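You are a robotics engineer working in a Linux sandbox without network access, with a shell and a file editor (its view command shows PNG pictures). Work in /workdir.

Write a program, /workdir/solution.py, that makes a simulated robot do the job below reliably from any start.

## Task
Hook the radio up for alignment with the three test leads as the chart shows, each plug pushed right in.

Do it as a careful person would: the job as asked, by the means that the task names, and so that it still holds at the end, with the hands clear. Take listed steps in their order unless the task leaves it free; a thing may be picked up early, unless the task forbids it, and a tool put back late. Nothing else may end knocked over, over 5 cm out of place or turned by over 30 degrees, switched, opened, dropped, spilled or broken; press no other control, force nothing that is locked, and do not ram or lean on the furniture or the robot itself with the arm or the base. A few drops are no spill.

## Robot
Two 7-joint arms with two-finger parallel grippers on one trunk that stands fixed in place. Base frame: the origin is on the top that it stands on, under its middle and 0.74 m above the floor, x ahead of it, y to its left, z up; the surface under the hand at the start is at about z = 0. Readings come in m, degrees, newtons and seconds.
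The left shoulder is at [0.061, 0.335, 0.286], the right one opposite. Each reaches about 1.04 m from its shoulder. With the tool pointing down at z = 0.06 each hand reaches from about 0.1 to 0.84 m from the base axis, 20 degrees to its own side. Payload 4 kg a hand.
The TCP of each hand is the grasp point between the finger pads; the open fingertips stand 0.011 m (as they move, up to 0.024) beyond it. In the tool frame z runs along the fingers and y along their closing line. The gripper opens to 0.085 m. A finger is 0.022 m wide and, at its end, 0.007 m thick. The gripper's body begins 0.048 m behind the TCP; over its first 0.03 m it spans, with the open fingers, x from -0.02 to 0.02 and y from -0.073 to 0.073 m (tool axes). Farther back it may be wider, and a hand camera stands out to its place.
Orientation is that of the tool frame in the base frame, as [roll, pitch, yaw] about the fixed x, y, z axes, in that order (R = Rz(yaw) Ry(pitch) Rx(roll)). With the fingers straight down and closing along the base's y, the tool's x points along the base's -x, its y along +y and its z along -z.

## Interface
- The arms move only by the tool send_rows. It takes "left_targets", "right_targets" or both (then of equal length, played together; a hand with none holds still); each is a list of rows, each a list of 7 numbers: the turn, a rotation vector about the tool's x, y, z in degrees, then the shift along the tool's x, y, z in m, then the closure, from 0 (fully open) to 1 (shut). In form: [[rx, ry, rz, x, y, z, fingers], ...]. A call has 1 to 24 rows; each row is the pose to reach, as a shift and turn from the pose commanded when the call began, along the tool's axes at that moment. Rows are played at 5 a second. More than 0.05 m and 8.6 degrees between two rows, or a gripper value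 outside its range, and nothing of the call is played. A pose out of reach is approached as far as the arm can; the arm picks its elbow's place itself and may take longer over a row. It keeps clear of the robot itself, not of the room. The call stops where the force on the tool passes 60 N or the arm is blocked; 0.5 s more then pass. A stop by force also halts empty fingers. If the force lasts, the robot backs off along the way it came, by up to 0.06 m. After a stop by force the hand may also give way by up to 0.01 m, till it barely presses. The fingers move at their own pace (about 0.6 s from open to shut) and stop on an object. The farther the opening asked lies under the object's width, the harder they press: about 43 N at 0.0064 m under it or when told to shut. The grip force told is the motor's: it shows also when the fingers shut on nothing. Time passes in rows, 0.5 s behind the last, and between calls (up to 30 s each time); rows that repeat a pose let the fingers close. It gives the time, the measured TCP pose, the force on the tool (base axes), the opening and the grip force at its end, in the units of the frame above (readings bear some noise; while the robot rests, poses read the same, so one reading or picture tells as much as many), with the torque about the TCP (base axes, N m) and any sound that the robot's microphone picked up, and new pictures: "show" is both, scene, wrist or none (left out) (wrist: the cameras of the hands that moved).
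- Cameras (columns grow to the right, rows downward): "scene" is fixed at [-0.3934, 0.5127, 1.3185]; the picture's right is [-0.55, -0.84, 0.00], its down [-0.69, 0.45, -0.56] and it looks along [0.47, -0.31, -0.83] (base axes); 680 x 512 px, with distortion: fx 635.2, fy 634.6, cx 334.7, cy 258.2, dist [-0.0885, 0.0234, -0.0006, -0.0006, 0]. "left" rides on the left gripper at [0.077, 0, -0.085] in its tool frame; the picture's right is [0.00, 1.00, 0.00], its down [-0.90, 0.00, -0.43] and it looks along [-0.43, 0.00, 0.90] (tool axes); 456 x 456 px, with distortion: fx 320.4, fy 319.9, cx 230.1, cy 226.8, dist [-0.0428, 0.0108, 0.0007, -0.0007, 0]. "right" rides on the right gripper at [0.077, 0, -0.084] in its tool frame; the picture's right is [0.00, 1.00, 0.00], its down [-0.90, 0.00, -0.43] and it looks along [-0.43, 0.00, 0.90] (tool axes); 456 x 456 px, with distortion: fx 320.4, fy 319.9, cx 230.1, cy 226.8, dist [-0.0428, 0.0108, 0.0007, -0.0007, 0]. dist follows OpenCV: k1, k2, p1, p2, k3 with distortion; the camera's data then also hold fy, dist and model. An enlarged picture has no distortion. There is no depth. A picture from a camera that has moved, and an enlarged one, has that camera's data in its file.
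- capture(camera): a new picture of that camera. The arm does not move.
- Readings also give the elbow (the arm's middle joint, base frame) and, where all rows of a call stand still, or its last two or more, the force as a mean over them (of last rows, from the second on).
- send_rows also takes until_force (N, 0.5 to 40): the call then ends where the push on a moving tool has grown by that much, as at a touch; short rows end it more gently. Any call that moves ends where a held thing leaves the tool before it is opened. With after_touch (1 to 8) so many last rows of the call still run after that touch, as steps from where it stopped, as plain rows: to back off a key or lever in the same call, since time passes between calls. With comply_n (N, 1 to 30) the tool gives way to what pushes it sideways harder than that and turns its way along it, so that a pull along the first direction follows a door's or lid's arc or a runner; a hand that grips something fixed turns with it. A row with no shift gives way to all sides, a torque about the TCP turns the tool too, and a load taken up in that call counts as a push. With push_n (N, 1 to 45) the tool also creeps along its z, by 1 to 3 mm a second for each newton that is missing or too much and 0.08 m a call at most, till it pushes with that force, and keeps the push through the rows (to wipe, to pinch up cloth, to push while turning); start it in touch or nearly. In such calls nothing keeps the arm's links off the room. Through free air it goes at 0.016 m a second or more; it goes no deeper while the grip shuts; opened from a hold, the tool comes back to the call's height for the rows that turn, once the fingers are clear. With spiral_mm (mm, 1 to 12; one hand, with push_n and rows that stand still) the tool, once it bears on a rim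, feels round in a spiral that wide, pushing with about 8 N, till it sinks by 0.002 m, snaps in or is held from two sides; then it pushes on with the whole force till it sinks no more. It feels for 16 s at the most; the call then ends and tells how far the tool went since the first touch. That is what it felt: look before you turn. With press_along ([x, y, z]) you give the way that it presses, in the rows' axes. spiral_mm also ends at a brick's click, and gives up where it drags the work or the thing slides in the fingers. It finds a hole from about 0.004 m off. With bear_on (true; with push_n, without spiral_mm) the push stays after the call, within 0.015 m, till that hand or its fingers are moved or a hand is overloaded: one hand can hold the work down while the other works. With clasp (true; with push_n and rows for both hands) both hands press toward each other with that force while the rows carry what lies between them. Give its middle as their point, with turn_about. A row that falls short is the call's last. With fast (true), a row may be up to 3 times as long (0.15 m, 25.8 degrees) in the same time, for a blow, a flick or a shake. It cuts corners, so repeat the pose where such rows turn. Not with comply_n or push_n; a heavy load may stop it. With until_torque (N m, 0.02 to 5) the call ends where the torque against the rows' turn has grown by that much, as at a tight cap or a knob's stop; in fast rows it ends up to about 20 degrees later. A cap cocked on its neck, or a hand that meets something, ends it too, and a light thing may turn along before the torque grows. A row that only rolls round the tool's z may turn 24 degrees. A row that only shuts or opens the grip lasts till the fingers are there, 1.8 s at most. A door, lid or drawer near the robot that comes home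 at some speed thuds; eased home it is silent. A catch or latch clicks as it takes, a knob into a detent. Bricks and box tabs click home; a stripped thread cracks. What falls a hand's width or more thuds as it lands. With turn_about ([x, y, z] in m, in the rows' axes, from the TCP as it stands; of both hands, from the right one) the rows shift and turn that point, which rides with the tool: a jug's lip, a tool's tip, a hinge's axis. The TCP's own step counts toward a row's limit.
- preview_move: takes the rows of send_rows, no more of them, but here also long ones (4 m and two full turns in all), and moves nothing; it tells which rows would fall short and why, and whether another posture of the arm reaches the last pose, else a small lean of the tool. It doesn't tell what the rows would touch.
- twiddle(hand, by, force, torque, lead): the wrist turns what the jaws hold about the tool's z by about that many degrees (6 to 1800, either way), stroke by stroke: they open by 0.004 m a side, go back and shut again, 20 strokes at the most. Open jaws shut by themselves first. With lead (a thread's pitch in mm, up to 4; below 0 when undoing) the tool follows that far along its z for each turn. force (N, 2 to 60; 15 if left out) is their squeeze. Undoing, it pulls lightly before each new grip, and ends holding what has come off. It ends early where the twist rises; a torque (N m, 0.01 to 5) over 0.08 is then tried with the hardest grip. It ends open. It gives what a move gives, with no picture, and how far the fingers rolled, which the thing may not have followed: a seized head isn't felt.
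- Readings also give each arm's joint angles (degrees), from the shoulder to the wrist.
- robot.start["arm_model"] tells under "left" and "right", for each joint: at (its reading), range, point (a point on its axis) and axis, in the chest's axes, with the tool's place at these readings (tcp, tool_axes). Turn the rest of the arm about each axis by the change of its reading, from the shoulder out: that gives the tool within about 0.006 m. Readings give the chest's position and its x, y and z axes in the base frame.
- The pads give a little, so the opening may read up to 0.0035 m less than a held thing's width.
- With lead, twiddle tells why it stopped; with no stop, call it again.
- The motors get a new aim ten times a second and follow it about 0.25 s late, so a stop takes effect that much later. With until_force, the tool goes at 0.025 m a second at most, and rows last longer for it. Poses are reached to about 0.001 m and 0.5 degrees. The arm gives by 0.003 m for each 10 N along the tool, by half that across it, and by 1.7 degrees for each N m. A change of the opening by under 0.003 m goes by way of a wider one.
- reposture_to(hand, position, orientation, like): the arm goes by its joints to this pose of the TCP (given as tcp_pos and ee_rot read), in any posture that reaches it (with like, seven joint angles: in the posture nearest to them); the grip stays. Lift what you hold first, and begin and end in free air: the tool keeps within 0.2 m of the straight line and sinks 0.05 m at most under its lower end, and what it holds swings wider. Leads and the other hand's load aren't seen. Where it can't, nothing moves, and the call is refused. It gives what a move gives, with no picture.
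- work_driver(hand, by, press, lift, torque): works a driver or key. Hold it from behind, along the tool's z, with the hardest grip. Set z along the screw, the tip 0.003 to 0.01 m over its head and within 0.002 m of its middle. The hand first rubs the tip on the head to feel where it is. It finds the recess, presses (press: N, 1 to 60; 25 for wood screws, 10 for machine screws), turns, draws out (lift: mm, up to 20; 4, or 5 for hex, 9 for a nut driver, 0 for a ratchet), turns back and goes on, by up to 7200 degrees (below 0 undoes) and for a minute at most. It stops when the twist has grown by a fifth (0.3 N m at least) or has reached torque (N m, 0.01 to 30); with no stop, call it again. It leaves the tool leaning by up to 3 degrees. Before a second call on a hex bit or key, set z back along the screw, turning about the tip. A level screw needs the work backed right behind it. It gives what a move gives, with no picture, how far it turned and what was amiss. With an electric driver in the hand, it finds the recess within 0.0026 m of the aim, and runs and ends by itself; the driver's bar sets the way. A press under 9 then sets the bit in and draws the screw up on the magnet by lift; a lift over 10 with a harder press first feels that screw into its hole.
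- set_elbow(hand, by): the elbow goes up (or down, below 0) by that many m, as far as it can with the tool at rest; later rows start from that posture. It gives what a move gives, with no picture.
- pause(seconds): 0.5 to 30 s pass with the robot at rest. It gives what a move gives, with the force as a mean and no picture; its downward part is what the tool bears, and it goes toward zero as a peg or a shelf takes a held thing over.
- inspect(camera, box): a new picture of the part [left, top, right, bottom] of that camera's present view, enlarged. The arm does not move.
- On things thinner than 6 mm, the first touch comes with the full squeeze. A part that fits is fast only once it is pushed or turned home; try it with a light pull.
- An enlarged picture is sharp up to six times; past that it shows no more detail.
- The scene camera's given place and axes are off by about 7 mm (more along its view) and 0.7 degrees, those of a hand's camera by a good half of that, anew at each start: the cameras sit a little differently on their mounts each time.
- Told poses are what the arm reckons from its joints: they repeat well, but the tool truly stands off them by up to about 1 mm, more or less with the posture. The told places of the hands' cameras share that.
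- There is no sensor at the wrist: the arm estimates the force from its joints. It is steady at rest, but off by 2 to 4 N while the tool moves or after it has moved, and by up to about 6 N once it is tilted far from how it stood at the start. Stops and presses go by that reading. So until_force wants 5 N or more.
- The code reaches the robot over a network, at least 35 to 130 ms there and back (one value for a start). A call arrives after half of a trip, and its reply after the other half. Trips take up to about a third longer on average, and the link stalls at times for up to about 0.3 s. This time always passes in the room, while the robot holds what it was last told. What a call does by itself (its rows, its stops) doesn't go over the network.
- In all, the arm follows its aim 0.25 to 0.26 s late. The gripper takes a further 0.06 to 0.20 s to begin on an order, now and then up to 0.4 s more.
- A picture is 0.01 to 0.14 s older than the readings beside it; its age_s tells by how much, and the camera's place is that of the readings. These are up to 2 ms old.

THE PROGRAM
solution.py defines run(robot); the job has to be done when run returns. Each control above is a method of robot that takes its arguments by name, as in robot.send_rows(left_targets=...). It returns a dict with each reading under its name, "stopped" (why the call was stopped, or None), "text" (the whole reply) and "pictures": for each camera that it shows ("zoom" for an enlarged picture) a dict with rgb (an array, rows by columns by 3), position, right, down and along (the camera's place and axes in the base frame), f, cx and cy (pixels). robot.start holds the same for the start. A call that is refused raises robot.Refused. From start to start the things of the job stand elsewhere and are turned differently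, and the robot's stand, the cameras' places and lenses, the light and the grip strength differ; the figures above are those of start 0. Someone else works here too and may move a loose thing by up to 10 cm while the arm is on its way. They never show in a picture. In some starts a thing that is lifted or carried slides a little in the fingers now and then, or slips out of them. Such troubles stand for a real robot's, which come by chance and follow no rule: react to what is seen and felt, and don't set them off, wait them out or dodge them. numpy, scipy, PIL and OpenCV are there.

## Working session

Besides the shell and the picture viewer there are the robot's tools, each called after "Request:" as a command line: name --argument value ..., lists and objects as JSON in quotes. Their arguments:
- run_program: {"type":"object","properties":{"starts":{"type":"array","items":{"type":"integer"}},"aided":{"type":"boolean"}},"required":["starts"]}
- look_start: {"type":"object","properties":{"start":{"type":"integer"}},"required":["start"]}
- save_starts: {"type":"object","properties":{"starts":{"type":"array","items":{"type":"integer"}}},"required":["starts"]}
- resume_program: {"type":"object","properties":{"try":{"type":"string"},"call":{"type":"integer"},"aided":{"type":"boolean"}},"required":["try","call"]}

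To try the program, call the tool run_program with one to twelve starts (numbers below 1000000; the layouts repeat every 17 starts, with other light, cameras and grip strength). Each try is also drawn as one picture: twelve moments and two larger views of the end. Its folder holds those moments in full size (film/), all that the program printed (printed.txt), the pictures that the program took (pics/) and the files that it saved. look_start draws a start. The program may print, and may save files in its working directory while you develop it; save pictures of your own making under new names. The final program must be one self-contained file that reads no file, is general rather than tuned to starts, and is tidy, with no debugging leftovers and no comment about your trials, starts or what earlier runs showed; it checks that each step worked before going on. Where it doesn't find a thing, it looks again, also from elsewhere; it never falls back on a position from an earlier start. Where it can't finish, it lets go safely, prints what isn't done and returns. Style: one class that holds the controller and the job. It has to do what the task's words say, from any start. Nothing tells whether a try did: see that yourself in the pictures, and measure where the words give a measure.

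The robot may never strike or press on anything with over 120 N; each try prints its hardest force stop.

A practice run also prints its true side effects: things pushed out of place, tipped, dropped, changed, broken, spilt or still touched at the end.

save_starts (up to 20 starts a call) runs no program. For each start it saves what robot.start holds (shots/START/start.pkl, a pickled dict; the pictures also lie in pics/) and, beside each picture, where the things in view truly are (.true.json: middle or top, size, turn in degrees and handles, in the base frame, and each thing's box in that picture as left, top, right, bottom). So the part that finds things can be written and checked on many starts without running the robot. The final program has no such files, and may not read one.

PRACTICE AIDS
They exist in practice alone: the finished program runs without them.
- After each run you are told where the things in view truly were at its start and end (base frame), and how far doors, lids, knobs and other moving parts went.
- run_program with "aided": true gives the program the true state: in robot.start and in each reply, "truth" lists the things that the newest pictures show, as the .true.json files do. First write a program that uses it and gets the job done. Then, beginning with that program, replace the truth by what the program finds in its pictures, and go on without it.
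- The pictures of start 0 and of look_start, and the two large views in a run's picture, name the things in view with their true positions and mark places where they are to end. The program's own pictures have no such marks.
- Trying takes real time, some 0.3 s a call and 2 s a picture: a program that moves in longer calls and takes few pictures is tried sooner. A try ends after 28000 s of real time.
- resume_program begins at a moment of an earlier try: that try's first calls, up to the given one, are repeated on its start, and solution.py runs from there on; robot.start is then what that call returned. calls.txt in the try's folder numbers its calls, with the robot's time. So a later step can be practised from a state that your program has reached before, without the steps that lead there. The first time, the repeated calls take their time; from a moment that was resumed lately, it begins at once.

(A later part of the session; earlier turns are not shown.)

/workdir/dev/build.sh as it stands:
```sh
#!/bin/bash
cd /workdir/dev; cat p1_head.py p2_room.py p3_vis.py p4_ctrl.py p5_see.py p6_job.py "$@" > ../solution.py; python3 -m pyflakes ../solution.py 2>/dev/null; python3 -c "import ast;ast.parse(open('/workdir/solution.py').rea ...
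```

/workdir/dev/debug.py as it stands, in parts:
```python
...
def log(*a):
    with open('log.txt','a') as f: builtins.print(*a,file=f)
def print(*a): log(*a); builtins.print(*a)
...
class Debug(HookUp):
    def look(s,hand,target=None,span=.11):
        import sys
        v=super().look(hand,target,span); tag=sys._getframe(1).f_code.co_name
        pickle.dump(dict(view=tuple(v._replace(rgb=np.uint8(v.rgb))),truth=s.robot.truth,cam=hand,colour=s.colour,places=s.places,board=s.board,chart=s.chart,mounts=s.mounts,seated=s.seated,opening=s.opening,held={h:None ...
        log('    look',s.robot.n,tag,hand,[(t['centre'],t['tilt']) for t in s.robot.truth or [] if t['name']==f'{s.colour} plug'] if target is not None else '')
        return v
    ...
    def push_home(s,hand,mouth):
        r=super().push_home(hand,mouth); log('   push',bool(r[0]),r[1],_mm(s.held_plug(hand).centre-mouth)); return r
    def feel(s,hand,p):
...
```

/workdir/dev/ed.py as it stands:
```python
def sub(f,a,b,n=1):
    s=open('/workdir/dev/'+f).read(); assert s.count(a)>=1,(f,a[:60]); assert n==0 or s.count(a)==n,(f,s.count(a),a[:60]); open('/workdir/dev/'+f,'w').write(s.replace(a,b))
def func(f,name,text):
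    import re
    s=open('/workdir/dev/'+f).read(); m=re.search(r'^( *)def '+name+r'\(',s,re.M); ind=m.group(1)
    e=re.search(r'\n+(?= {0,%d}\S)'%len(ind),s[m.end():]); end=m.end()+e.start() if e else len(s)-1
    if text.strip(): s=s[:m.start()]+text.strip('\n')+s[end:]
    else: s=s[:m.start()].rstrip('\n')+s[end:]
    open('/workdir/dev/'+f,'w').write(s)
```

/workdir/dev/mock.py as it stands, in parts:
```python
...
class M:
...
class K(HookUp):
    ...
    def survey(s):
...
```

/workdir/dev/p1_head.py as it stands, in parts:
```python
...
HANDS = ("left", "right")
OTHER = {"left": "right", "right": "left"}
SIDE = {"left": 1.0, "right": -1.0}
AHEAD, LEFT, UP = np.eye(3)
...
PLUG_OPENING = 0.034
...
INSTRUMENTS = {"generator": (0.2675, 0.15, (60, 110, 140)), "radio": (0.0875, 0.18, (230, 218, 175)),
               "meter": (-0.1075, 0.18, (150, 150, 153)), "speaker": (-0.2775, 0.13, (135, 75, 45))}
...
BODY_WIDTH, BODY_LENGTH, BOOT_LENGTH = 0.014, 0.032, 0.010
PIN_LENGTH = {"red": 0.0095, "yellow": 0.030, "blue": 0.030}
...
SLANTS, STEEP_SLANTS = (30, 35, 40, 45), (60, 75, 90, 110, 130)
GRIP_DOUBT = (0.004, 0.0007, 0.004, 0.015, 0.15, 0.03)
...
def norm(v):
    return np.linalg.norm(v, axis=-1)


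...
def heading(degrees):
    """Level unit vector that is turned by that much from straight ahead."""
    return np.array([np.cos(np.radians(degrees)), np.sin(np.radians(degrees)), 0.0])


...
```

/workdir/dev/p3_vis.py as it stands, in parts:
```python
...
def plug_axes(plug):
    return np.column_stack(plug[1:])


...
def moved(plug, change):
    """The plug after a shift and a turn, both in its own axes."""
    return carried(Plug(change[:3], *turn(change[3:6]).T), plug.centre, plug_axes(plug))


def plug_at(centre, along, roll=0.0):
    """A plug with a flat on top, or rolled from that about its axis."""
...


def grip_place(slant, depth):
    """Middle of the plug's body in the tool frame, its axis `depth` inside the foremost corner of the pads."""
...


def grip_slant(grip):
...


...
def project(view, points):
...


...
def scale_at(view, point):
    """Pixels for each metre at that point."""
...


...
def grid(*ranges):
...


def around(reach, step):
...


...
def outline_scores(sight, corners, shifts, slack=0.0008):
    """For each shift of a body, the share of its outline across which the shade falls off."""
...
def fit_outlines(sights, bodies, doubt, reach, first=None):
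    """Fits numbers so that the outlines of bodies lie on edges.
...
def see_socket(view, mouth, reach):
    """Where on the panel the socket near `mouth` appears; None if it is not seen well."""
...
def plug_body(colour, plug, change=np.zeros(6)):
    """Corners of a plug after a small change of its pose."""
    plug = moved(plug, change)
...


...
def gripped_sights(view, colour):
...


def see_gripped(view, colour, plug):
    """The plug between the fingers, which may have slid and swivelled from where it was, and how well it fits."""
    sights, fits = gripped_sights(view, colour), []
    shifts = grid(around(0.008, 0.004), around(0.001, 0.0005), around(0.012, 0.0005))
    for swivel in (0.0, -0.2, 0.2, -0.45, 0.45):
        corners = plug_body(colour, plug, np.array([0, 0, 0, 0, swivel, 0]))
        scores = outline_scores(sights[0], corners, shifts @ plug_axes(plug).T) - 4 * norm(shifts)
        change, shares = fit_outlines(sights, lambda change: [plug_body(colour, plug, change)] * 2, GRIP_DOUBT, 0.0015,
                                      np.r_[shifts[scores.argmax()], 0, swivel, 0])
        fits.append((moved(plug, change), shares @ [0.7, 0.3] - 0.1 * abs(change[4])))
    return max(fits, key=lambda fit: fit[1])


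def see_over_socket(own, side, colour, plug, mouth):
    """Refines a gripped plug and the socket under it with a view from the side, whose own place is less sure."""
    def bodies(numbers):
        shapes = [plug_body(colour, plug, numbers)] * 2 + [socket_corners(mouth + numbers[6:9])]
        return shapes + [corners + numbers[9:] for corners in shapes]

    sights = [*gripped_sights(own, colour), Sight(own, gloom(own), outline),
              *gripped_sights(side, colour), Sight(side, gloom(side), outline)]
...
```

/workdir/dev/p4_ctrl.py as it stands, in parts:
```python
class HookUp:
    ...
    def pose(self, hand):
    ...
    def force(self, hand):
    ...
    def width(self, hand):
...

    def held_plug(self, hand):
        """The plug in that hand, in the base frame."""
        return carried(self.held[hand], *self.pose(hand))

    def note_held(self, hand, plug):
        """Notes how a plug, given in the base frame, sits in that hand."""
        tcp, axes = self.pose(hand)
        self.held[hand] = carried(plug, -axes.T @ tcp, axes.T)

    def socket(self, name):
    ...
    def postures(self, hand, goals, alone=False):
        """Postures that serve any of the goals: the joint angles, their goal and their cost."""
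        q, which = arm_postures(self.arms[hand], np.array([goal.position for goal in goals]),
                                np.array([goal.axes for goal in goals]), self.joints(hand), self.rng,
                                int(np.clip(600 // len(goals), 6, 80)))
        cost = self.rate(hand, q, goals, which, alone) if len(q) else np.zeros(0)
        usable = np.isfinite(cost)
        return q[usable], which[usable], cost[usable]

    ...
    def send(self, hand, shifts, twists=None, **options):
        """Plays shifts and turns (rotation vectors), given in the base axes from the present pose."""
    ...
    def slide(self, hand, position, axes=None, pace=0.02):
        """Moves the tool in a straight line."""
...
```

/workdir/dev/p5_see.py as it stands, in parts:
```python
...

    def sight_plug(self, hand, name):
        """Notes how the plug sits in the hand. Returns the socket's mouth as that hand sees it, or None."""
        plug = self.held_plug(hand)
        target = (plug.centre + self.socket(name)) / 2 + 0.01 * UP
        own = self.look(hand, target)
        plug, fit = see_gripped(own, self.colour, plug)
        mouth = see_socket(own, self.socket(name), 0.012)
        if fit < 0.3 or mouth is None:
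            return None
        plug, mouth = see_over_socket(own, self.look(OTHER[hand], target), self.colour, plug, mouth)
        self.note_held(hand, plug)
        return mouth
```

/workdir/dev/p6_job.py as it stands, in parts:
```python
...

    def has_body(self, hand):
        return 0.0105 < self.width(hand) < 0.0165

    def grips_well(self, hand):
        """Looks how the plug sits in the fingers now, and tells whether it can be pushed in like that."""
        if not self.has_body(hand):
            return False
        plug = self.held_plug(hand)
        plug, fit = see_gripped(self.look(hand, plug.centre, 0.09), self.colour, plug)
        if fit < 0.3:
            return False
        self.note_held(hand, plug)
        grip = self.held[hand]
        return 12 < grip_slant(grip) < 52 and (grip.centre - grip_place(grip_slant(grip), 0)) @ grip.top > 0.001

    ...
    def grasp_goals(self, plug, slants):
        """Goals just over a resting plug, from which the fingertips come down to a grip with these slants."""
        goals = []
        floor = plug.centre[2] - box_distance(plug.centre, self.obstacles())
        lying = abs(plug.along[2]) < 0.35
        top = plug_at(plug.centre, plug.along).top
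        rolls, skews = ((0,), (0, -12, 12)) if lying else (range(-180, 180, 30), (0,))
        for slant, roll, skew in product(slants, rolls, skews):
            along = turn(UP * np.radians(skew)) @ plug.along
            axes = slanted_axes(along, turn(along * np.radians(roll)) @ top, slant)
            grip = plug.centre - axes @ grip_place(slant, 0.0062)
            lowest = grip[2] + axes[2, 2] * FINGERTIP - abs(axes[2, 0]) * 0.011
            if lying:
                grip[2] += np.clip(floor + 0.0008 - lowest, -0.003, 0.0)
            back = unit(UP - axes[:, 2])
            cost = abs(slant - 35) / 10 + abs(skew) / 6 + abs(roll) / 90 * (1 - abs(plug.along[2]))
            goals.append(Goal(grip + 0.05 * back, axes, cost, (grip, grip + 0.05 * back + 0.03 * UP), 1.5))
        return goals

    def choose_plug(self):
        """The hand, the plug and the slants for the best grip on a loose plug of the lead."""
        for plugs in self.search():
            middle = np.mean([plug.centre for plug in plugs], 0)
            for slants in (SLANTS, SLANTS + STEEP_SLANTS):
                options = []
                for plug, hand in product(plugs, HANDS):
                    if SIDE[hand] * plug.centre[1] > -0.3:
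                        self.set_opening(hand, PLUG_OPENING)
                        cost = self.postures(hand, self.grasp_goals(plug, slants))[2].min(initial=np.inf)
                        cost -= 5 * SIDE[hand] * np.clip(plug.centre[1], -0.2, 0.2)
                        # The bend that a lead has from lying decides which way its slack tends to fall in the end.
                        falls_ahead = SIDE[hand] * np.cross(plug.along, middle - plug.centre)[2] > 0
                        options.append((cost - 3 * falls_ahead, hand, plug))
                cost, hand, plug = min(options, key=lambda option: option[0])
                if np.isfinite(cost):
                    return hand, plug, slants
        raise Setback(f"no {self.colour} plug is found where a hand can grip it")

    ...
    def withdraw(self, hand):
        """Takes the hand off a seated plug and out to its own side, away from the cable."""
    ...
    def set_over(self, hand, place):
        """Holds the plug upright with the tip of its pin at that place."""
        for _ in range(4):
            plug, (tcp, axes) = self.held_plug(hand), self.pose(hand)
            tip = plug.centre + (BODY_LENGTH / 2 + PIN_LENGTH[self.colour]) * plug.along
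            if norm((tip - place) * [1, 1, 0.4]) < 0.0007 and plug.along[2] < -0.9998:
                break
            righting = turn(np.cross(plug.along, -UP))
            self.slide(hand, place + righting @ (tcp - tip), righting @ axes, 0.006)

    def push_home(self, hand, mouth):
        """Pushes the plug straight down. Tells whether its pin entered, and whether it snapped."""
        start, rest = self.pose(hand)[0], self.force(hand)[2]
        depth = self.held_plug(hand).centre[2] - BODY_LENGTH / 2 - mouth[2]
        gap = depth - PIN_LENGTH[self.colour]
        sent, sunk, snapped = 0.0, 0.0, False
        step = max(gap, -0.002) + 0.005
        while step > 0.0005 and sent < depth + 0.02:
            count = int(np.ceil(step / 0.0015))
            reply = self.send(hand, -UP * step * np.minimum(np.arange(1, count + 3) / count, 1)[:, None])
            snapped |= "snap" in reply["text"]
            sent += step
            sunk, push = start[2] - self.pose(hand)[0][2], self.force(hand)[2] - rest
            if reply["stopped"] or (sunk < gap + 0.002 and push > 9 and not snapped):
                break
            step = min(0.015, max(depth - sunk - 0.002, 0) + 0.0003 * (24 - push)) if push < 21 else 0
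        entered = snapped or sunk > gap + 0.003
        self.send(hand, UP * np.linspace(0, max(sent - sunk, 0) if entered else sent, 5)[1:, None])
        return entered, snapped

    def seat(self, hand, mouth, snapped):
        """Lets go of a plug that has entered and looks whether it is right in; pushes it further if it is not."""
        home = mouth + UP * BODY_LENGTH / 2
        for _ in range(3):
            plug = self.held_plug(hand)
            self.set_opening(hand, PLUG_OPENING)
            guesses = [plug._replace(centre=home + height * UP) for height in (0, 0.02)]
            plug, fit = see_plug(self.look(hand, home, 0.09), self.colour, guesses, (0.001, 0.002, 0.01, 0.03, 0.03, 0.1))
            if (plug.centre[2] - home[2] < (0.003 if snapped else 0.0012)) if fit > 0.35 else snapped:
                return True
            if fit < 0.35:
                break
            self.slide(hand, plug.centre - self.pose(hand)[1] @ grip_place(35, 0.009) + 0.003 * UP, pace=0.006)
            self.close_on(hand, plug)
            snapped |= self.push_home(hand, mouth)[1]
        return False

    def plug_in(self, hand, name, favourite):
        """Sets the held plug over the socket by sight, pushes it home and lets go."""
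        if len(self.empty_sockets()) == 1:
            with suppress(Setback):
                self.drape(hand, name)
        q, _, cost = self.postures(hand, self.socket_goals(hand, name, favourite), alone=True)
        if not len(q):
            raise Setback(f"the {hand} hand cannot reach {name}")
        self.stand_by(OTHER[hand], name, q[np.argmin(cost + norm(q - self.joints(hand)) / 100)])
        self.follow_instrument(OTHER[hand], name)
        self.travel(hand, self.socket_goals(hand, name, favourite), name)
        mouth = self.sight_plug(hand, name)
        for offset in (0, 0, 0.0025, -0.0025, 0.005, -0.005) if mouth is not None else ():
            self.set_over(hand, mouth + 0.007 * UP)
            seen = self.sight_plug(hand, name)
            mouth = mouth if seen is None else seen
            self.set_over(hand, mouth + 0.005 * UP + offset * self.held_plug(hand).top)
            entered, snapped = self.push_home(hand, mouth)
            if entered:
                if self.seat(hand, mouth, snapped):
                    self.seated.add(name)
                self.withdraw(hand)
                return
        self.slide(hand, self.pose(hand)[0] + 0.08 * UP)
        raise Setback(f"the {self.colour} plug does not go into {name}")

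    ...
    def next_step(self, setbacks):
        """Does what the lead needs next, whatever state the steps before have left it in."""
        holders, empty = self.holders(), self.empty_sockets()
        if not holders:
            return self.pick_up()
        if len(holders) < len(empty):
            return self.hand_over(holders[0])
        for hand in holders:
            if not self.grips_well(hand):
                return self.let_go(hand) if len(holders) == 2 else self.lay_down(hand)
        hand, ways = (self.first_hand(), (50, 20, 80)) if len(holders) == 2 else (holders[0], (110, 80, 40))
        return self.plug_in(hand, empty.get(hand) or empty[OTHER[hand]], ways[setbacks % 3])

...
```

View /workdir/dev/v.png

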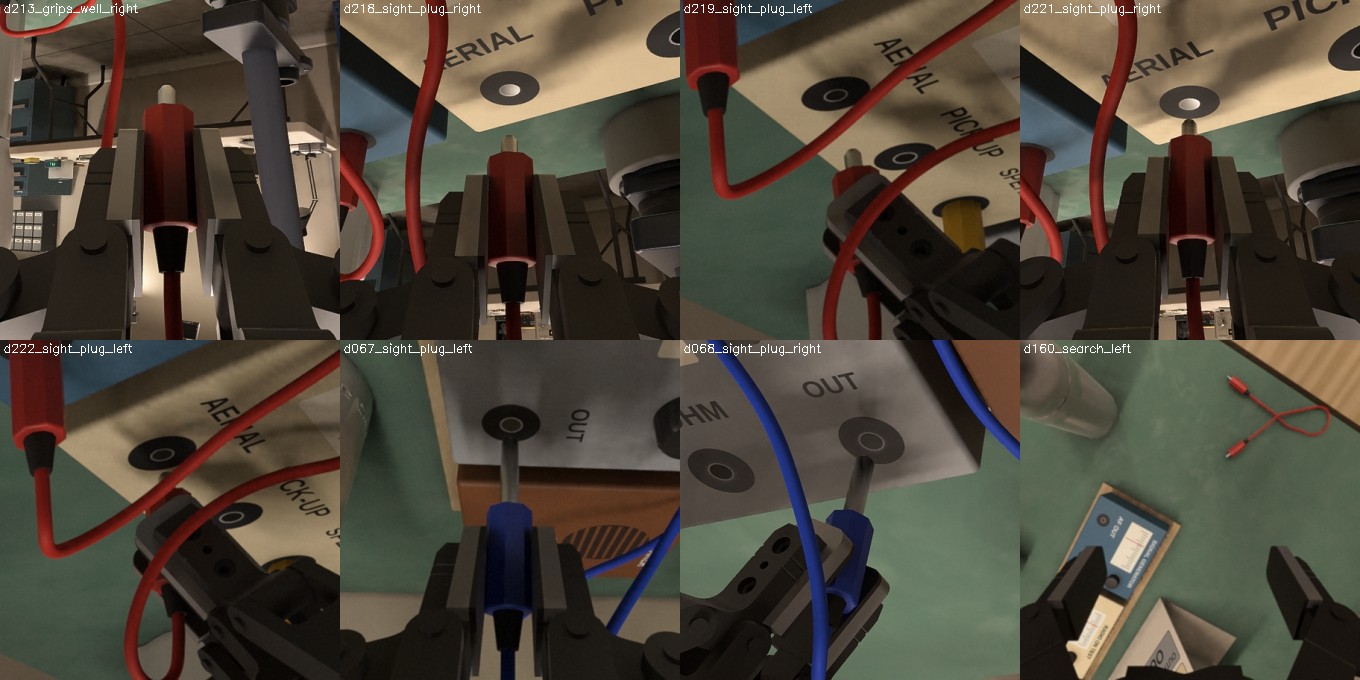

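```bash
cd /workdir/dev; cat mock.py; cat all.sh; cat layouts.txt | head -60
```

```text
import sys,pickle,json,time,numpy as np
exec(compile(''.join(open(f'/workdir/dev/{_f}.py').read() for _f in 'p1_head p2_room p3_vis p4_ctrl p5_see p6_job'.split()),'/workdir/solution.py','exec'))
np.set_printoptions(suppress=True,precision=3,linewidth=200)
Rot=Rotation; V='-v' in sys.argv
class M:
    class Refused(Exception): pass
    def __init__(s,i):
        s.start=pickle.load(open(f'/workdir/shots/{i%17}/start.pkl','rb')); s.arms={h:read_arm(s.start,h) for h in HANDS}; s.st=dict(s.start)
        th={}
        for c in ['scene','left','right']:
            for t in json.load(open(f'/workdir/shots/{i%17}/pics/000_{c}.true.json'))['things']: th[(t['name'],tuple(t['centre']))]=t
        s.T=list(th.values()); s.st['text']='snap'; s.st['stopped']=None
    def set(s,h,q):
        p,R,_,_=arm_frames(s.arms[h],q); s.st[h+'_tcp_pos']=p[0].round(4).tolist(); s.st[h+'_ee_rot']=Rot.from_matrix(R[0]).as_euler('xyz',degrees=True).tolist(); s.st[h+'_joint angles']=np.ravel(q).round(2).tolist()
    def send_rows(s,**k):
        for h in HANDS:
            if h+'_targets' in k:
                r=np.array(k[h+'_targets']); q=np.array(s.st[h+'_joint angles']); p,R,_,_=arm_frames(s.arms[h],q)
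                d=np.diff(np.vstack([np.zeros(7),r]),axis=0); assert len(r)<=24 and norm(d[:,3:6]).max()<.05 and norm(d[:,:3]).max()<8.6,(len(r),norm(d[:,3:6]).max(),norm(d[:,:3]).max())
                T,ok=arm_follow(s.arms[h],q,(p+r[:,3:6]@R[0].T)[None],(R[0]@Rot.from_rotvec(r[:,:3],degrees=True).as_matrix())[None]); s.set(h,T[0,-1]); s.st[h+'_width']=max(.014,.085*(1-r[-1,6])); s.st['time']=round(s.st['time']+len(r)/5+.6,1)
                if joint_room(s.arms[h],T).min()<1: print('   LIMIT')
        return s.st
    def reposture_to(s,hand,position,orientation,like): s.rp=True; s.set(hand,np.array(like)); s.st['time']+=3; return s.st
    def pause(s,**k): return s.st
class K(HookUp):
    def travel(s,hand,goals,what):
        s.robot.rp=False
        try: g=super().travel(hand,goals,what)
        except Setback: s.note.append('NOWAY:'+what); raise
        A=s.pose(hand)[1]; way=SIDE[hand]*np.degrees(np.arctan2(A[1,0],A[0,0]))
        if s.robot.rp and s.held[hand] is not None: s.note.append('*'+what[:4])
        if V: print(f"  {s.state['time']} {hand} {what} {s.pose(hand)[0]} way {way:.0f} q {s.joints(hand).round().astype(int)}")
        if what in SOCKETS or what.startswith(('offer','the hanging','watch ','lay')) and 'the hanging' not in what[2:]: s.note.append(f"{what.replace('watch ','w')[:5]}{way:.0f}"+(f"/{abs(s.pose(hand)[0][1]-s.socket(what[6:])[1])*100:.0f},{s.pose(hand)[0][2]*100:.0f}" if what[6:] in SOCKETS else ''))
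        return g
    def survey(s):
        s.note=[]
        for t in s.robot.T:
            pl=np.array([*t['centre'][:2],t.get('yaw',0)+90])
            if t['name']=='hook-up chart': s.chart=np.r_[placed(pl,np.array([-.0965,0,0]))[:2],pl[2]]
            for k in INSTRUMENTS:
                if k in t['name']: s.board=np.r_[placed(pl,-LEFT*INSTRUMENTS[k][0])[:2],pl[2]]
        for k in INSTRUMENTS: s.places[k]=np.r_[placed(s.board,LEFT*INSTRUMENTS[k][0])[:2],s.board[2]]
        if s.chart is None: s.chart=s.board+[.115,0,0]
    def search(s):
        hand='right' if s.colour=='blue' else 'left'; s.park(OTHER[hand]); s.note.append('|')
        P=[plug_at(np.array(t['centre'])-heading(t['yaw']+270)*(PIN_LENGTH[s.colour]-.01)/2,heading(t['yaw']+270)) for t in s.robot.T if t['name']==s.colour+' plug']
        if len(P)<2: P=[plug_at(np.array([.25,s.board[1]+SIDE[hand]*y,.007]),-AHEAD) for y in (.45,.505)]
        s.P=P
        yield P
    def look_again(s,h,p): s.note.append('out' if SIDE[h]*p.centre[1]==max(SIDE[h]*q.centre[1] for q in s.P) else 'INNER'); return p
    def hanging_plug(s,h,t,*a): return plug_at(t,-UP)
    def grips_well(s,h): return True
    def follow_instrument(s,*a): pass
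    def sight_plug(s,h,n): return s.socket(n)
    def seat(s,*a): return True
    def next_step(s,k):
        if k>2: raise KeyError
        super().next_step(k)
    def check_over(s,*a): pass
    def push_home(s,h,mouth):
        s.slide(h,s.pose(h)[0]-UP*(s.held_plug(h).centre[2]-.016-mouth[2])); return True,True
for i in [int(a) for a in sys.argv[1:] if a.isdigit()]:
    k=K(M(i))
    try: k.run()
    except KeyError: k.note.append('FAIL')
    print(i,f'{k.board[1]:.2f}',k.state['time'],' '.join(k.note))
cd /workdir/dev; export OMP_NUM_THREADS=1 OPENBLAS_NUM_THREADS=1; (python3 mock.py 11 0 1 2 3 4 5 6 7 > /tmp/a 2>&1 & python3 mock.py 8 9 10 12 13 14 15 16 > /tmp/b 2>&1; wait); cat /tmp/a /tmp/b | grep -vE "All six|^Setback" | uniq -c | cut -c5-
0 cam [-0.3934  0.5127  1.3185] 635.2 (512, 680, 3) L [0.4338, 0.1538, 0.2838] [180.0, 0.0, -179.9] R [0.4193, -0.1888, 0.3813] [180.0, 0.0, -180.0] [-0.0001, -0.0, 0.2859] [0.06, 0.33, -0.1283] 320.4 (456, 456, 3)
     blue plug [0.278, -0.582, 0.007] [0.014, 0.014, 0.072] -91.0
     blue plug [0.279, -0.527, 0.007] [0.014, 0.014, 0.072] -91.0
     hook-up chart [0.446, -0.091, 0.133] [0.42, 0.193, 0.265] -89.0
     output meter [0.229, -0.22, 0.046] [0.18, 0.13, 0.068] -91.0
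     portable radio [0.234, -0.025, 0.046] [0.18, 0.13, 0.068] -91.0
     red plug [0.16, 0.415, 0.007] [0.014, 0.014, 0.052] -88.0
     red plug [0.162, 0.36, 0.007] [0.014, 0.014, 0.052] -88.0
     signal generator [0.239, 0.155, 0.046] [0.15, 0.13, 0.068] -91.0
     test board [0.232, -0.113, 0.006] [0.7, 0.17, 0.012] -91.0
     test speaker [0.225, -0.39, 0.04] [0.13, 0.13, 0.056] -91.0
     yellow plug [0.254, 0.326, 0.007] [0.014, 0.014, 0.072] -119.0
     yellow plug [0.282, 0.374, 0.007] [0.014, 0.014, 0.072] -120.0
1 cam [-0.2303 -0.564   0.9678] 451.1 (512, 680, 3) L [0.4151, 0.198, 0.2749] [-180.0, 0.0, -180.0] R [0.2576, -0.6151, 0.3073] [180.0, 0.1, 179.9] [0.0, 0.0, 0.2855] [0.06, 0.33, -0.1283] 320.4 (456, 456, 3)
     blue plug [0.117, -0.516, 0.007] [0.014, 0.014, 0.072] -63.0
     blue plug [0.142, -0.565, 0.007] [0.014, 0.014, 0.072] -63.0
     hook-up chart [0.44, -0.143, 0.133] [0.42, 0.193, 0.265] -91.0
     portable radio [0.223, -0.035, 0.046] [0.18, 0.13, 0.068] -90.0
     red plug [0.264, 0.485, 0.007] [0.014, 0.014, 0.052] -89.0
     red plug [0.266, 0.43, 0.007] [0.014, 0.014, 0.052] -89.0
     signal generator [0.222, 0.145, 0.046] [0.15, 0.13, 0.068] -90.0
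     test speaker [0.225, -0.4, 0.04] [0.13, 0.13, 0.056] -90.0
     yellow plug [0.347, 0.419, 0.007] [0.014, 0.014, 0.072] -85.0
     yellow plug [0.353, 0.365, 0.007] [0.014, 0.014, 0.072] -83.0
2 cam [-0.2496  0.6752  1.0695] 482.7 (512, 680, 3) L [0.2072, 0.7821, 0.296] [-179.9, 0.0, -179.9] R [0.376, 0.014, 0.3416] [-180.0, 0.0, 180.0] [0.0001, 0.0, 0.286] [0.06, 0.33, -0.1283] 320.4 (456, 456, 3)
     blue plug [0.167, -0.415, 0.007] [0.014, 0.014, 0.072] -64.0
     blue plug [0.192, -0.464, 0.007] [0.014, 0.014, 0.072] -64.0
     folded blue t-shirt [0.238, 0.988, 0.029] [0.286, 0.372, 0.02] -89.0
     folded blue t-shirt [0.245, 0.991, 0.009] [0.286, 0.372, 0.02] -91.0
     hook-up chart [0.444, 0.036, 0.133] [0.42, 0.193, 0.265] -91.0
     output meter [0.23, -0.052, 0.046] [0.18, 0.13, 0.068] -90.0
     portable radio [0.23, 0.143, 0.046] [0.18, 0.13, 0.068] -90.0
     red plug [0.167, 0.576, 0.007] [0.014, 0.014, 0.052] -120.0
     red plug [0.195, 0.624, 0.007] [0.014, 0.014, 0.052] -120.0
     test board [0.23, 0.055, 0.006] [0.7, 0.17, 0.012] -90.0
     test speaker [0.23, -0.222, 0.04] [0.13, 0.13, 0.056] -90.0
     yellow plug [0.308, 0.546, 0.007] [0.014, 0.014, 0.072] -84.0
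     yellow plug [0.314, 0.492, 0.007] [0.014, 0.014, 0.072] -84.0
3 cam [-0.0947  0.0071  0.7977] 375.1 (512, 680, 3) L [0.0985, 0.7996, 0.2859] [-179.9, 0.0, -180.0] R [0.3762, 0.0084, 0.3638] [180.0, 0.0, -180.0] [0.0001, -0.0002, 0.2858] [0.06, 0.33, -0.1283] 320.4 (456, 456, 3)
     blue plug [0.342, -0.44, 0.007] [0.014, 0.014, 0.072] -68.0
     blue plug [0.363, -0.491, 0.007] [0.014, 0.014, 0.072] -68.0
     folded blue t-shirt [0.239, 0.938, 0.029] [0.286, 0.372, 0.02] -89.0
     folded blue t-shirt [0.246, 0.941, 0.009] [0.286, 0.372, 0.02] -91.0
     hook-up chart [0.44, 0.068, 0.133] [0.42, 0.193, 0.265] -89.0
     output meter [0.225, -0.117, 0.046] [0.18, 0.13, 0.068] -91.0
     portable radio [0.229, 0.077, 0.046] [0.18, 0.13, 0.068] -91.0
     red plug [0.249, 0.554, 0.007] [0.014, 0.014, 0.052] -102.0
     red plug [0.251, 0.602, 0.007] [0.014, 0.014, 0.052] -102.0
     signal generator [0.234, 0.257, 0.046] [0.15, 0.13, 0.068] -91.0
     test board [0.227, -0.01, 0.006] [0.7, 0.17, 0.012] -91.0
     yellow plug [0.152, 0.526, 0.007] [0.014, 0.014, 0.072] -61.0
4 cam [-0.1299  0.2334  1.2025] 505.2 (512, 680, 3) L [0.4579, 0.432, 0.3135] [-180.0, -0.1, -180.0] R [0.3727, -0.0475, 0.3076] [180.0, -0.3, -179.8] [0.0002, -0.0001, 0.2857] [0.06, 0.33, -0.1283] 320.4 (456, 456, 3)
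     blue plug [0.313, -0.514, 0.007] [0.014, 0.014, 0.072] -108.0
     blue plug [0.33, -0.462, 0.007] [0.014, 0.014, 0.072] -108.0
     hook-up chart [0.444, 0.137, 0.133] [0.42, 0.193, 0.265] -91.0
     output meter [0.231, -0.116, 0.046] [0.18, 0.13, 0.068] -89.0
     portable radio [0.229, 0.079, 0.046] [0.18, 0.13, 0.068] -89.0
     red plug [0.31, 0.602, 0.007] [0.014, 0.014, 0.052] -82.0
     red plug [0.318, 0.548, 0.007] [0.014, 0.014, 0.052] -82.0
     signal generator [0.227, 0.259, 0.046] [0.15, 0.13, 0.068] -89.0
```

```bash
cd /workdir/dev; cat > t2.py <<'E'
import sys
sys.argv=['x']
src=open('/workdir/dev/mock.py').read().replace("exec(compile(''.join(open(f'/workdir/dev/{_f}.py').read()","exec(compile(''.join(open(f'/workdir/dev/{_f}.py').read().replace('(0, -12, 12)','SK')")
exec(src)
from collections import Counter
k=K(M(15)); k.survey(); k.colour='blue'; k.opening={h:PLUG_OPENING for h in HANDS}; k.state.update(left_width=.034,right_width=.034)
def kinds(hand,p):
    global SK
    out=''
    for name,sk,sl in (('a',(0,-12,12),SLANTS),('b',(-24,24),SLANTS),('c',(0,-12,12),(50,)),('d',(0,-12,12),(60,75,90))):
        SK=sk; out+=name if len(k.postures(hand,k.grasp_goals(p,sl),alone=True)[0]) else '-'
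        if out=='a': break
    return out
print('15',kinds('right',plug_at(np.array([.336,-.599,.007])-heading(153)*.01,heading(153))))
rng=np.random.default_rng(0); C=Counter()
for i in range(200):
    yb=rng.uniform(-.21,.12); k.board=np.array([.23,yb,0]); k.chart=np.array([.35,yb+rng.uniform(-.05,.14),0]); k.places={n:np.array([.23,yb+INSTRUMENTS[n][0],0]) for n in INSTRUMENTS}
    hand=HANDS[i%2]; h=rng.uniform(144,216)
    while 1:
        m=np.array([rng.uniform(.22,.48),yb+SIDE[hand]*rng.uniform(.38,.61 if hand=='left' else .55),.007]); c=m+.115*heading(h); o=c+.0275*SIDE[hand]*heading(h-90); n=2*c-o
        if abs(n[1]-yb)>.385 and abs(o[1]-yb)<(.62 if hand=='left' else .57): break
    r=kinds(hand,plug_at(o,heading(h))); C[hand,r]+=1
    if r!='a': print(hand,r,round(yb,2),o[:2],round(o[1]-yb,2),round(h))
print(C)
E
OMP_NUM_THREADS=1 python3 t2.py
```

```text
15 -b-d
right -b-d 0.02 [ 0.232 -0.497] -0.52 153
right -b-d -0.15 [ 0.159 -0.657] -0.51 150
right -bcd -0.1 [ 0.256 -0.579] -0.48 146
right -b-d -0.21 [ 0.333 -0.717] -0.51 151
Counter({('left', 'a'): 100, ('right', 'a'): 96, ('right', '-b-d'): 3, ('right', '-bcd'): 1})
```

```bash
cd /workdir; sed -n '279,284p;90,98p' runs/020_start102/log.txt | cut -c1-150; grep -E "^ *(22[3-9]) " runs/020_start102/calls.txt | cut -c1-250; grep -h -B4 "push True" runs/020_start250/log.txt | grep -vE "held|see_|look" | cut -c1-120; cat runs/020*/log.txt | grep "snap" | awk '{print ($6<$7?$6:$7)}' | sort | uniq -c
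```

```text
    F 72 [-1.0, 3.0, 14.3] [-1.4, -1.6, -1.0]
   ! 73 131.0 None snap 0.0148 0.0339
    F 73 [-1.1, 4.2, 17.4] [-1.4, -1.0, -1.0]
    F 74 [-1.6, 4.7, 20.2] [-1.3, -0.4, -0.4]
    F 75 [-1.7, 2.8, 18.7] [-0.9, -0.8, -0.4]
    F 76 [-2.6, 2.7, 21.6] [-0.8, -0.4, -0.4]
    F 77 [-2.3, 2.2, 18.6] [-0.7, -0.5, -0.4]
    F 78 [-2.2, 3.4, 21.3] [-0.9, -0.5, -0.7]
   push True True [-0.1 -2.9  9.3]
      see_over_socket d [0. 0. 0.] sw -0.0 tip [-3.3  0.6 -4.8]
      held right slant 34.6 [ 9.6 -1.4  0.3]
    F 225 [-0.5, -0.7, -0.1] [1.0, -2.6, 19.2]
    F 226 [-0.7, -0.5, 0.4] [0.6, -2.0, 24.5]
   push True False [ 0.1 -0.  18.4]
    look 229 seat right [([0.198, 0.118, 0.084], 0), ([0.176, 0.032, 0.075], 90)]
223 363.2 s send_rows
224 365.6 s send_rows
225 367.9 s send_rows
226 369.3 s send_rows
227 370.6 s send_rows
228 372.0 s send_rows
229 372.0 s inspect
   ! 51 94.1 None snap 0.0136 0.0139
    F 51 [-1.8, 0.6, -0.8] [-1.9, 0.5, 12.1]
    F 52 [-1.8, 0.6, -0.9] [-2.2, 1.1, 22.8]
   push True True [ 0.1 -0.  15.9]
--
    F 72 [-1.9, 5.8, 14.6] [-3.0, -0.8, 1.4]
    F 73 [-2.4, 7.5, 18.6] [-2.5, -0.7, 1.1]
    F 74 [-2.0, 9.0, 21.4] [-2.5, -0.5, 0.9]
    F 75 [-2.1, 9.8, 22.8] [-2.5, -0.2, 1.1]
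   push True True [ 0.2 -0.7 15.6]
--
   ! 129 215.6 None snap 0.0139 0.0148
    F 129 [-2.5, -0.2, -0.1] [-1.1, -0.6, 14.5]
    F 130 [-2.6, -0.1, 0.3] [-1.0, -0.6, 23.9]
   push True True [-0.   0.2 15.5]
--
   ! 151 247.5 None snap 0.0139 0.034
    F 151 [-0.3, 2.0, 11.2] [-2.2, 0.1, 0.9]
    F 152 [-0.2, 4.5, 18.6] [-2.6, -0.2, 0.6]
    F 153 [-0.2, 5.4, 20.6] [-2.0, -0.7, 0.4]
   push True True [ 0.2 -0.3 15.6]
--
   ! 207 334.4 None snap 0.0139 0.0145
    F 207 [-1.2, 0.5, -0.6] [-3.0, -1.3, 17.2]
    F 208 [-1.4, 0.8, -0.4] [-3.0, -1.5, 22.5]
   push True True [ 0.1  0.1 15.8]
--
   ! 226 362.9 None snap 0.0139 0.034
    F 226 [-1.5, 1.5, 15.9] [-1.9, -0.7, 0.6]
    F 227 [-1.9, 1.5, 24.8] [-2.3, -1.0, 0.8]
   push True True [ 0.1 -0.  16. ]
      1 0.0135
      1 0.0136
      1 0.0137
     22 0.0139
     29 0.014
      8 0.0141
      2 0.0143
      3 0.0144
      1 0.0147
      4 0.0148
```

```bash
cd /workdir/dev; python3 - <<'E'
from ed import *
sub('p6_job.py','(0, -12, 12))','(0, -12, 12, -24, 24))')
sub('p6_job.py','cost - 3 * falls_ahead','cost - 10 * falls_ahead')
sub('p4_ctrl.py','''their goal and their cost."""
''','''their goal and their cost."""
        if not goals:
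            return np.zeros((0, 7)), np.zeros(0, int), np.zeros(0)
''')
func('p3_vis.py','see_gripped','''
def see_gripped(view, colour, plug):
    """The plug between the fingers, which may have slid and swivelled from where it was, and how well it fits.

    One view tells depth poorly, so a plug that has not moved across the view is taken not to have moved at all.
    """
    sights, fits = gripped_sights(view, colour), []
    shifts = grid(around(0.008, 0.004), around(0.001, 0.0005), around(0.012, 0.0005))
    for swivel in (0.0, -0.2, 0.2, -0.45, 0.45):
        corners = plug_body(colour, plug, np.array([0, 0, 0, 0, swivel, 0]))
        scores = outline_scores(sights[0], corners, shifts @ plug_axes(plug).T) - 4 * norm(shifts)
        change, shares = fit_outlines(sights, lambda change: [plug_body(colour, plug, change)] * 2, GRIP_DOUBT, 0.0015,
                                      np.r_[shifts[scores.argmax()], 0, swivel, 0])
        fits.append((moved(plug, change), shares @ [0.7, 0.3] - 0.1 * abs(change[4])))
    seen, fit = max(fits, key=lambda fit: fit[1])
    twist = Rotation.from_matrix(plug_axes(plug).T @ plug_axes(seen)).as_rotvec()
    kept = moved(plug, np.r_[0, (seen.centre - plug.centre) @ plug.across, 0, 0, 0, twist[2]])
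    ends = [project(view, one.centre + np.outer([-0.5, 0.5], BODY_LENGTH * one.along)) for one in (seen, kept)]
    return (kept if norm(ends[0] - ends[1]).max() < 0.001 * scale_at(view, plug.centre) else seen), fit
''')
func('p5_see.py','sight_plug','''
    def sight_plug(self, hand, name):
        """Notes how the plug sits in the hand. Returns the socket's mouth as that hand sees it, or None."""
        plug = self.held_plug(hand)
        target = (plug.centre + self.socket(name)) / 2 + 0.01 * UP
        own = self.look(hand, target)
        plug, fit = see_gripped(own, self.colour, plug)
        mouth = see_socket(own, self.socket(name), 0.012)
        if fit < 0.3 or mouth is None:
            return None
        plug, mouth = see_over_socket(own, self.look(OTHER[hand], target), self.colour, plug, mouth)
        self.note_held(hand, plug)
        return mouth

    def sight_grip(self, hand):
        """Looks how the plug sits in the fingers now, and tells whether it is seen there."""
        if not self.has_body(hand):
            return False
        plug = self.held_plug(hand)
        plug, fit = see_gripped(self.look(hand, plug.centre, 0.09), self.colour, plug)
        if fit > 0.3:
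            self.note_held(hand, plug)
        return fit > 0.3
''')
func('p6_job.py','has_body','')
sub('p4_ctrl.py','''    def held_plug(self, hand):''','''    def has_body(self, hand):
        return 0.0105 < self.width(hand) < 0.0165

    def held_plug(self, hand):''')
sub('p4_ctrl.py','''    def note_held(self, hand, plug):''','''    def pin_tip(self, hand):
        plug = self.held_plug(hand)
        return plug.centre + (BODY_LENGTH / 2 + PIN_LENGTH[self.colour]) * plug.along

    def note_held(self, hand, plug):''')
func('p6_job.py','grips_well','''
    def grips_well(self, hand):
        """Whether the plug can be pushed in as it sits in the fingers."""
        grip = self.held[hand]
        return 12 < grip_slant(grip) < 52 and (grip.centre - grip_place(grip_slant(grip), 0)) @ grip.top > 0.001
''')
sub('p6_job.py','if not self.grips_well(hand):','if not (self.sight_grip(hand) and self.grips_well(hand)):')
sub('p6_job.py','''            plug, (tcp, axes) = self.held_plug(hand), self.pose(hand)
            tip = plug.centre + (BODY_LENGTH / 2 + PIN_LENGTH[self.colour]) * plug.along
''','''            plug, tip, (tcp, axes) = self.held_plug(hand), self.pin_tip(hand), self.pose(hand)
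''')
func('p6_job.py','push_home','''
    def push_home(self, hand, mouth):
        """Pushes the plug straight down as far as it goes and eases off again. Tells whether it snapped."""
        start, rest = self.pose(hand)[0], self.force(hand)[2]
        gap = self.pin_tip(hand)[2] - mouth[2]
        depth = gap + PIN_LENGTH[self.colour]
        sent, sunk, snapped = 0.0, 0.0, False
        step = max(gap, -0.002) + 0.005
        while step > 0.0005 and sent < depth + 0.02:
            count = int(np.ceil(step / 0.0015))
            reply = self.send(hand, -UP * step * np.minimum(np.arange(1, count + 3) / count, 1)[:, None])
            snapped |= "snap" in reply["text"]
            sent += step
            sunk, push = start[2] - self.pose(hand)[0][2], self.force(hand)[2] - rest
            if reply["stopped"] or (push > 7 and not snapped and not self.has_entered(hand, mouth)):
                break
            step = min(0.015, max(depth - sunk - 0.002, 0) + 0.0003 * (24 - push)) if push < 21 else 0
        self.send(hand, UP * np.linspace(0, max(sent - sunk, 0), 5)[1:, None])
        return snapped

    def has_entered(self, hand, mouth):
        """Looks whether the pin has gone into the socket, rather than the plug having given way in the fingers."""
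        return (self.sight_grip(hand) and self.pin_tip(hand)[2] < mouth[2] - 0.003
                and self.held_plug(hand).along[2] < -0.96)
''')
sub('p6_job.py','snapped |= self.push_home(hand, mouth)[1]','snapped |= self.push_home(hand, mouth)')
sub('p6_job.py','''        mouth = self.sight_plug(hand, name)
        for offset in (0, 0, 0.0025, -0.0025, 0.005, -0.005) if mouth is not None else ():
            self.set_over(hand, mouth + 0.007 * UP)
            seen = self.sight_plug(hand, name)
            mouth = mouth if seen is None else seen
            self.set_over(hand, mouth + 0.005 * UP + offset * self.held_plug(hand).top)
            entered, snapped = self.push_home(hand, mouth)
            if entered:
                if self.seat(hand, mouth, snapped):
                    self.seated.add(name)
                self.withdraw(hand)
                return
        self.slide(hand, self.pose(hand)[0] + 0.08 * UP)
''','''        for offset in (0, 0, 0.0025, -0.0025, 0.005, -0.005):
            mouth = self.sight_plug(hand, name)
            if mouth is None or not self.grips_well(hand):
                break
            self.set_over(hand, mouth + 0.007 * UP)
            seen = self.sight_plug(hand, name)
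            mouth = mouth if seen is None else seen
            self.set_over(hand, mouth + 0.005 * UP + offset * self.held_plug(hand).top)
            start = self.pose(hand)[0]
            snapped = self.push_home(hand, mouth)
            if snapped or self.has_entered(hand, mouth):
                if self.seat(hand, mouth, snapped):
                    self.seated.add(name)
                self.withdraw(hand)
                return
            self.slide(hand, start + 0.012 * UP, pace=0.006)
        self.slide(hand, self.pose(hand)[0] + 0.06 * UP)
''')
sub('mock.py','''    def grips_well(s,h): return True''','''    def sight_grip(s,h): return True''')
sub('mock.py','return True,True','return True')
sub('debug.py',"log('   push',bool(r[0]),r[1],","log('   push',r,")
E
cd ..; python3 - <<'E'
import glob,re
# force before the snap
for d in glob.glob('runs/020*')+glob.glob('runs/019*'):
    pre=[];sn=False
    for l in open(d+'/log.txt'):
        if 'held' in l: pre=[];sn=False
        elif 'snap' in l: sn=True; print(pre,end=' ') if pre else None
        elif l.startswith('    F') and not sn:
            v=[float(x) for x in re.findall(r'-?\d+\.?\d*',l)]; pre.append(max(v[3],v[6]))
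E
```

```text
[9.7] [8.6] [14.3] [8.8] [10.1] [10.9] [9.3] [10.4] [9.9] [8.9] 
```

```bash
cd /workdir/dev; python3 - <<'E'
from ed import *
sub('p6_job.py','push > 7 and','push > 9 and')
E
python3 mock.py 15; ./build.sh debug.py; python3 -c "print([(s,s%17) for s in (1001,2005,3024,4015,5010,6010,7006,8017,9011,10008,11022,12030)])"
```

```text
All six plugs are in.
15 -0.09 254.2 | out offer120 the h75 wIN45/19,24 IN50 lay o105 wOUT15/15,31 OUT90 | out offer90 the h45 w15 O45/19,24 15 OH10 lay o120 wSPEA45/22,26 SPEAK50 | out offer105 the h75 wRF O30/17,24 RF OU20 lay o120 wAERI45/22,26 AERIA30
1495 ../solution.py
[(1001, 15), (2005, 16), (3024, 15), (4015, 3), (5010, 12), (6010, 9), (7006, 2), (8017, 10), (9011, 1), (10008, 12), (11022, 6), (12030, 11)]
```

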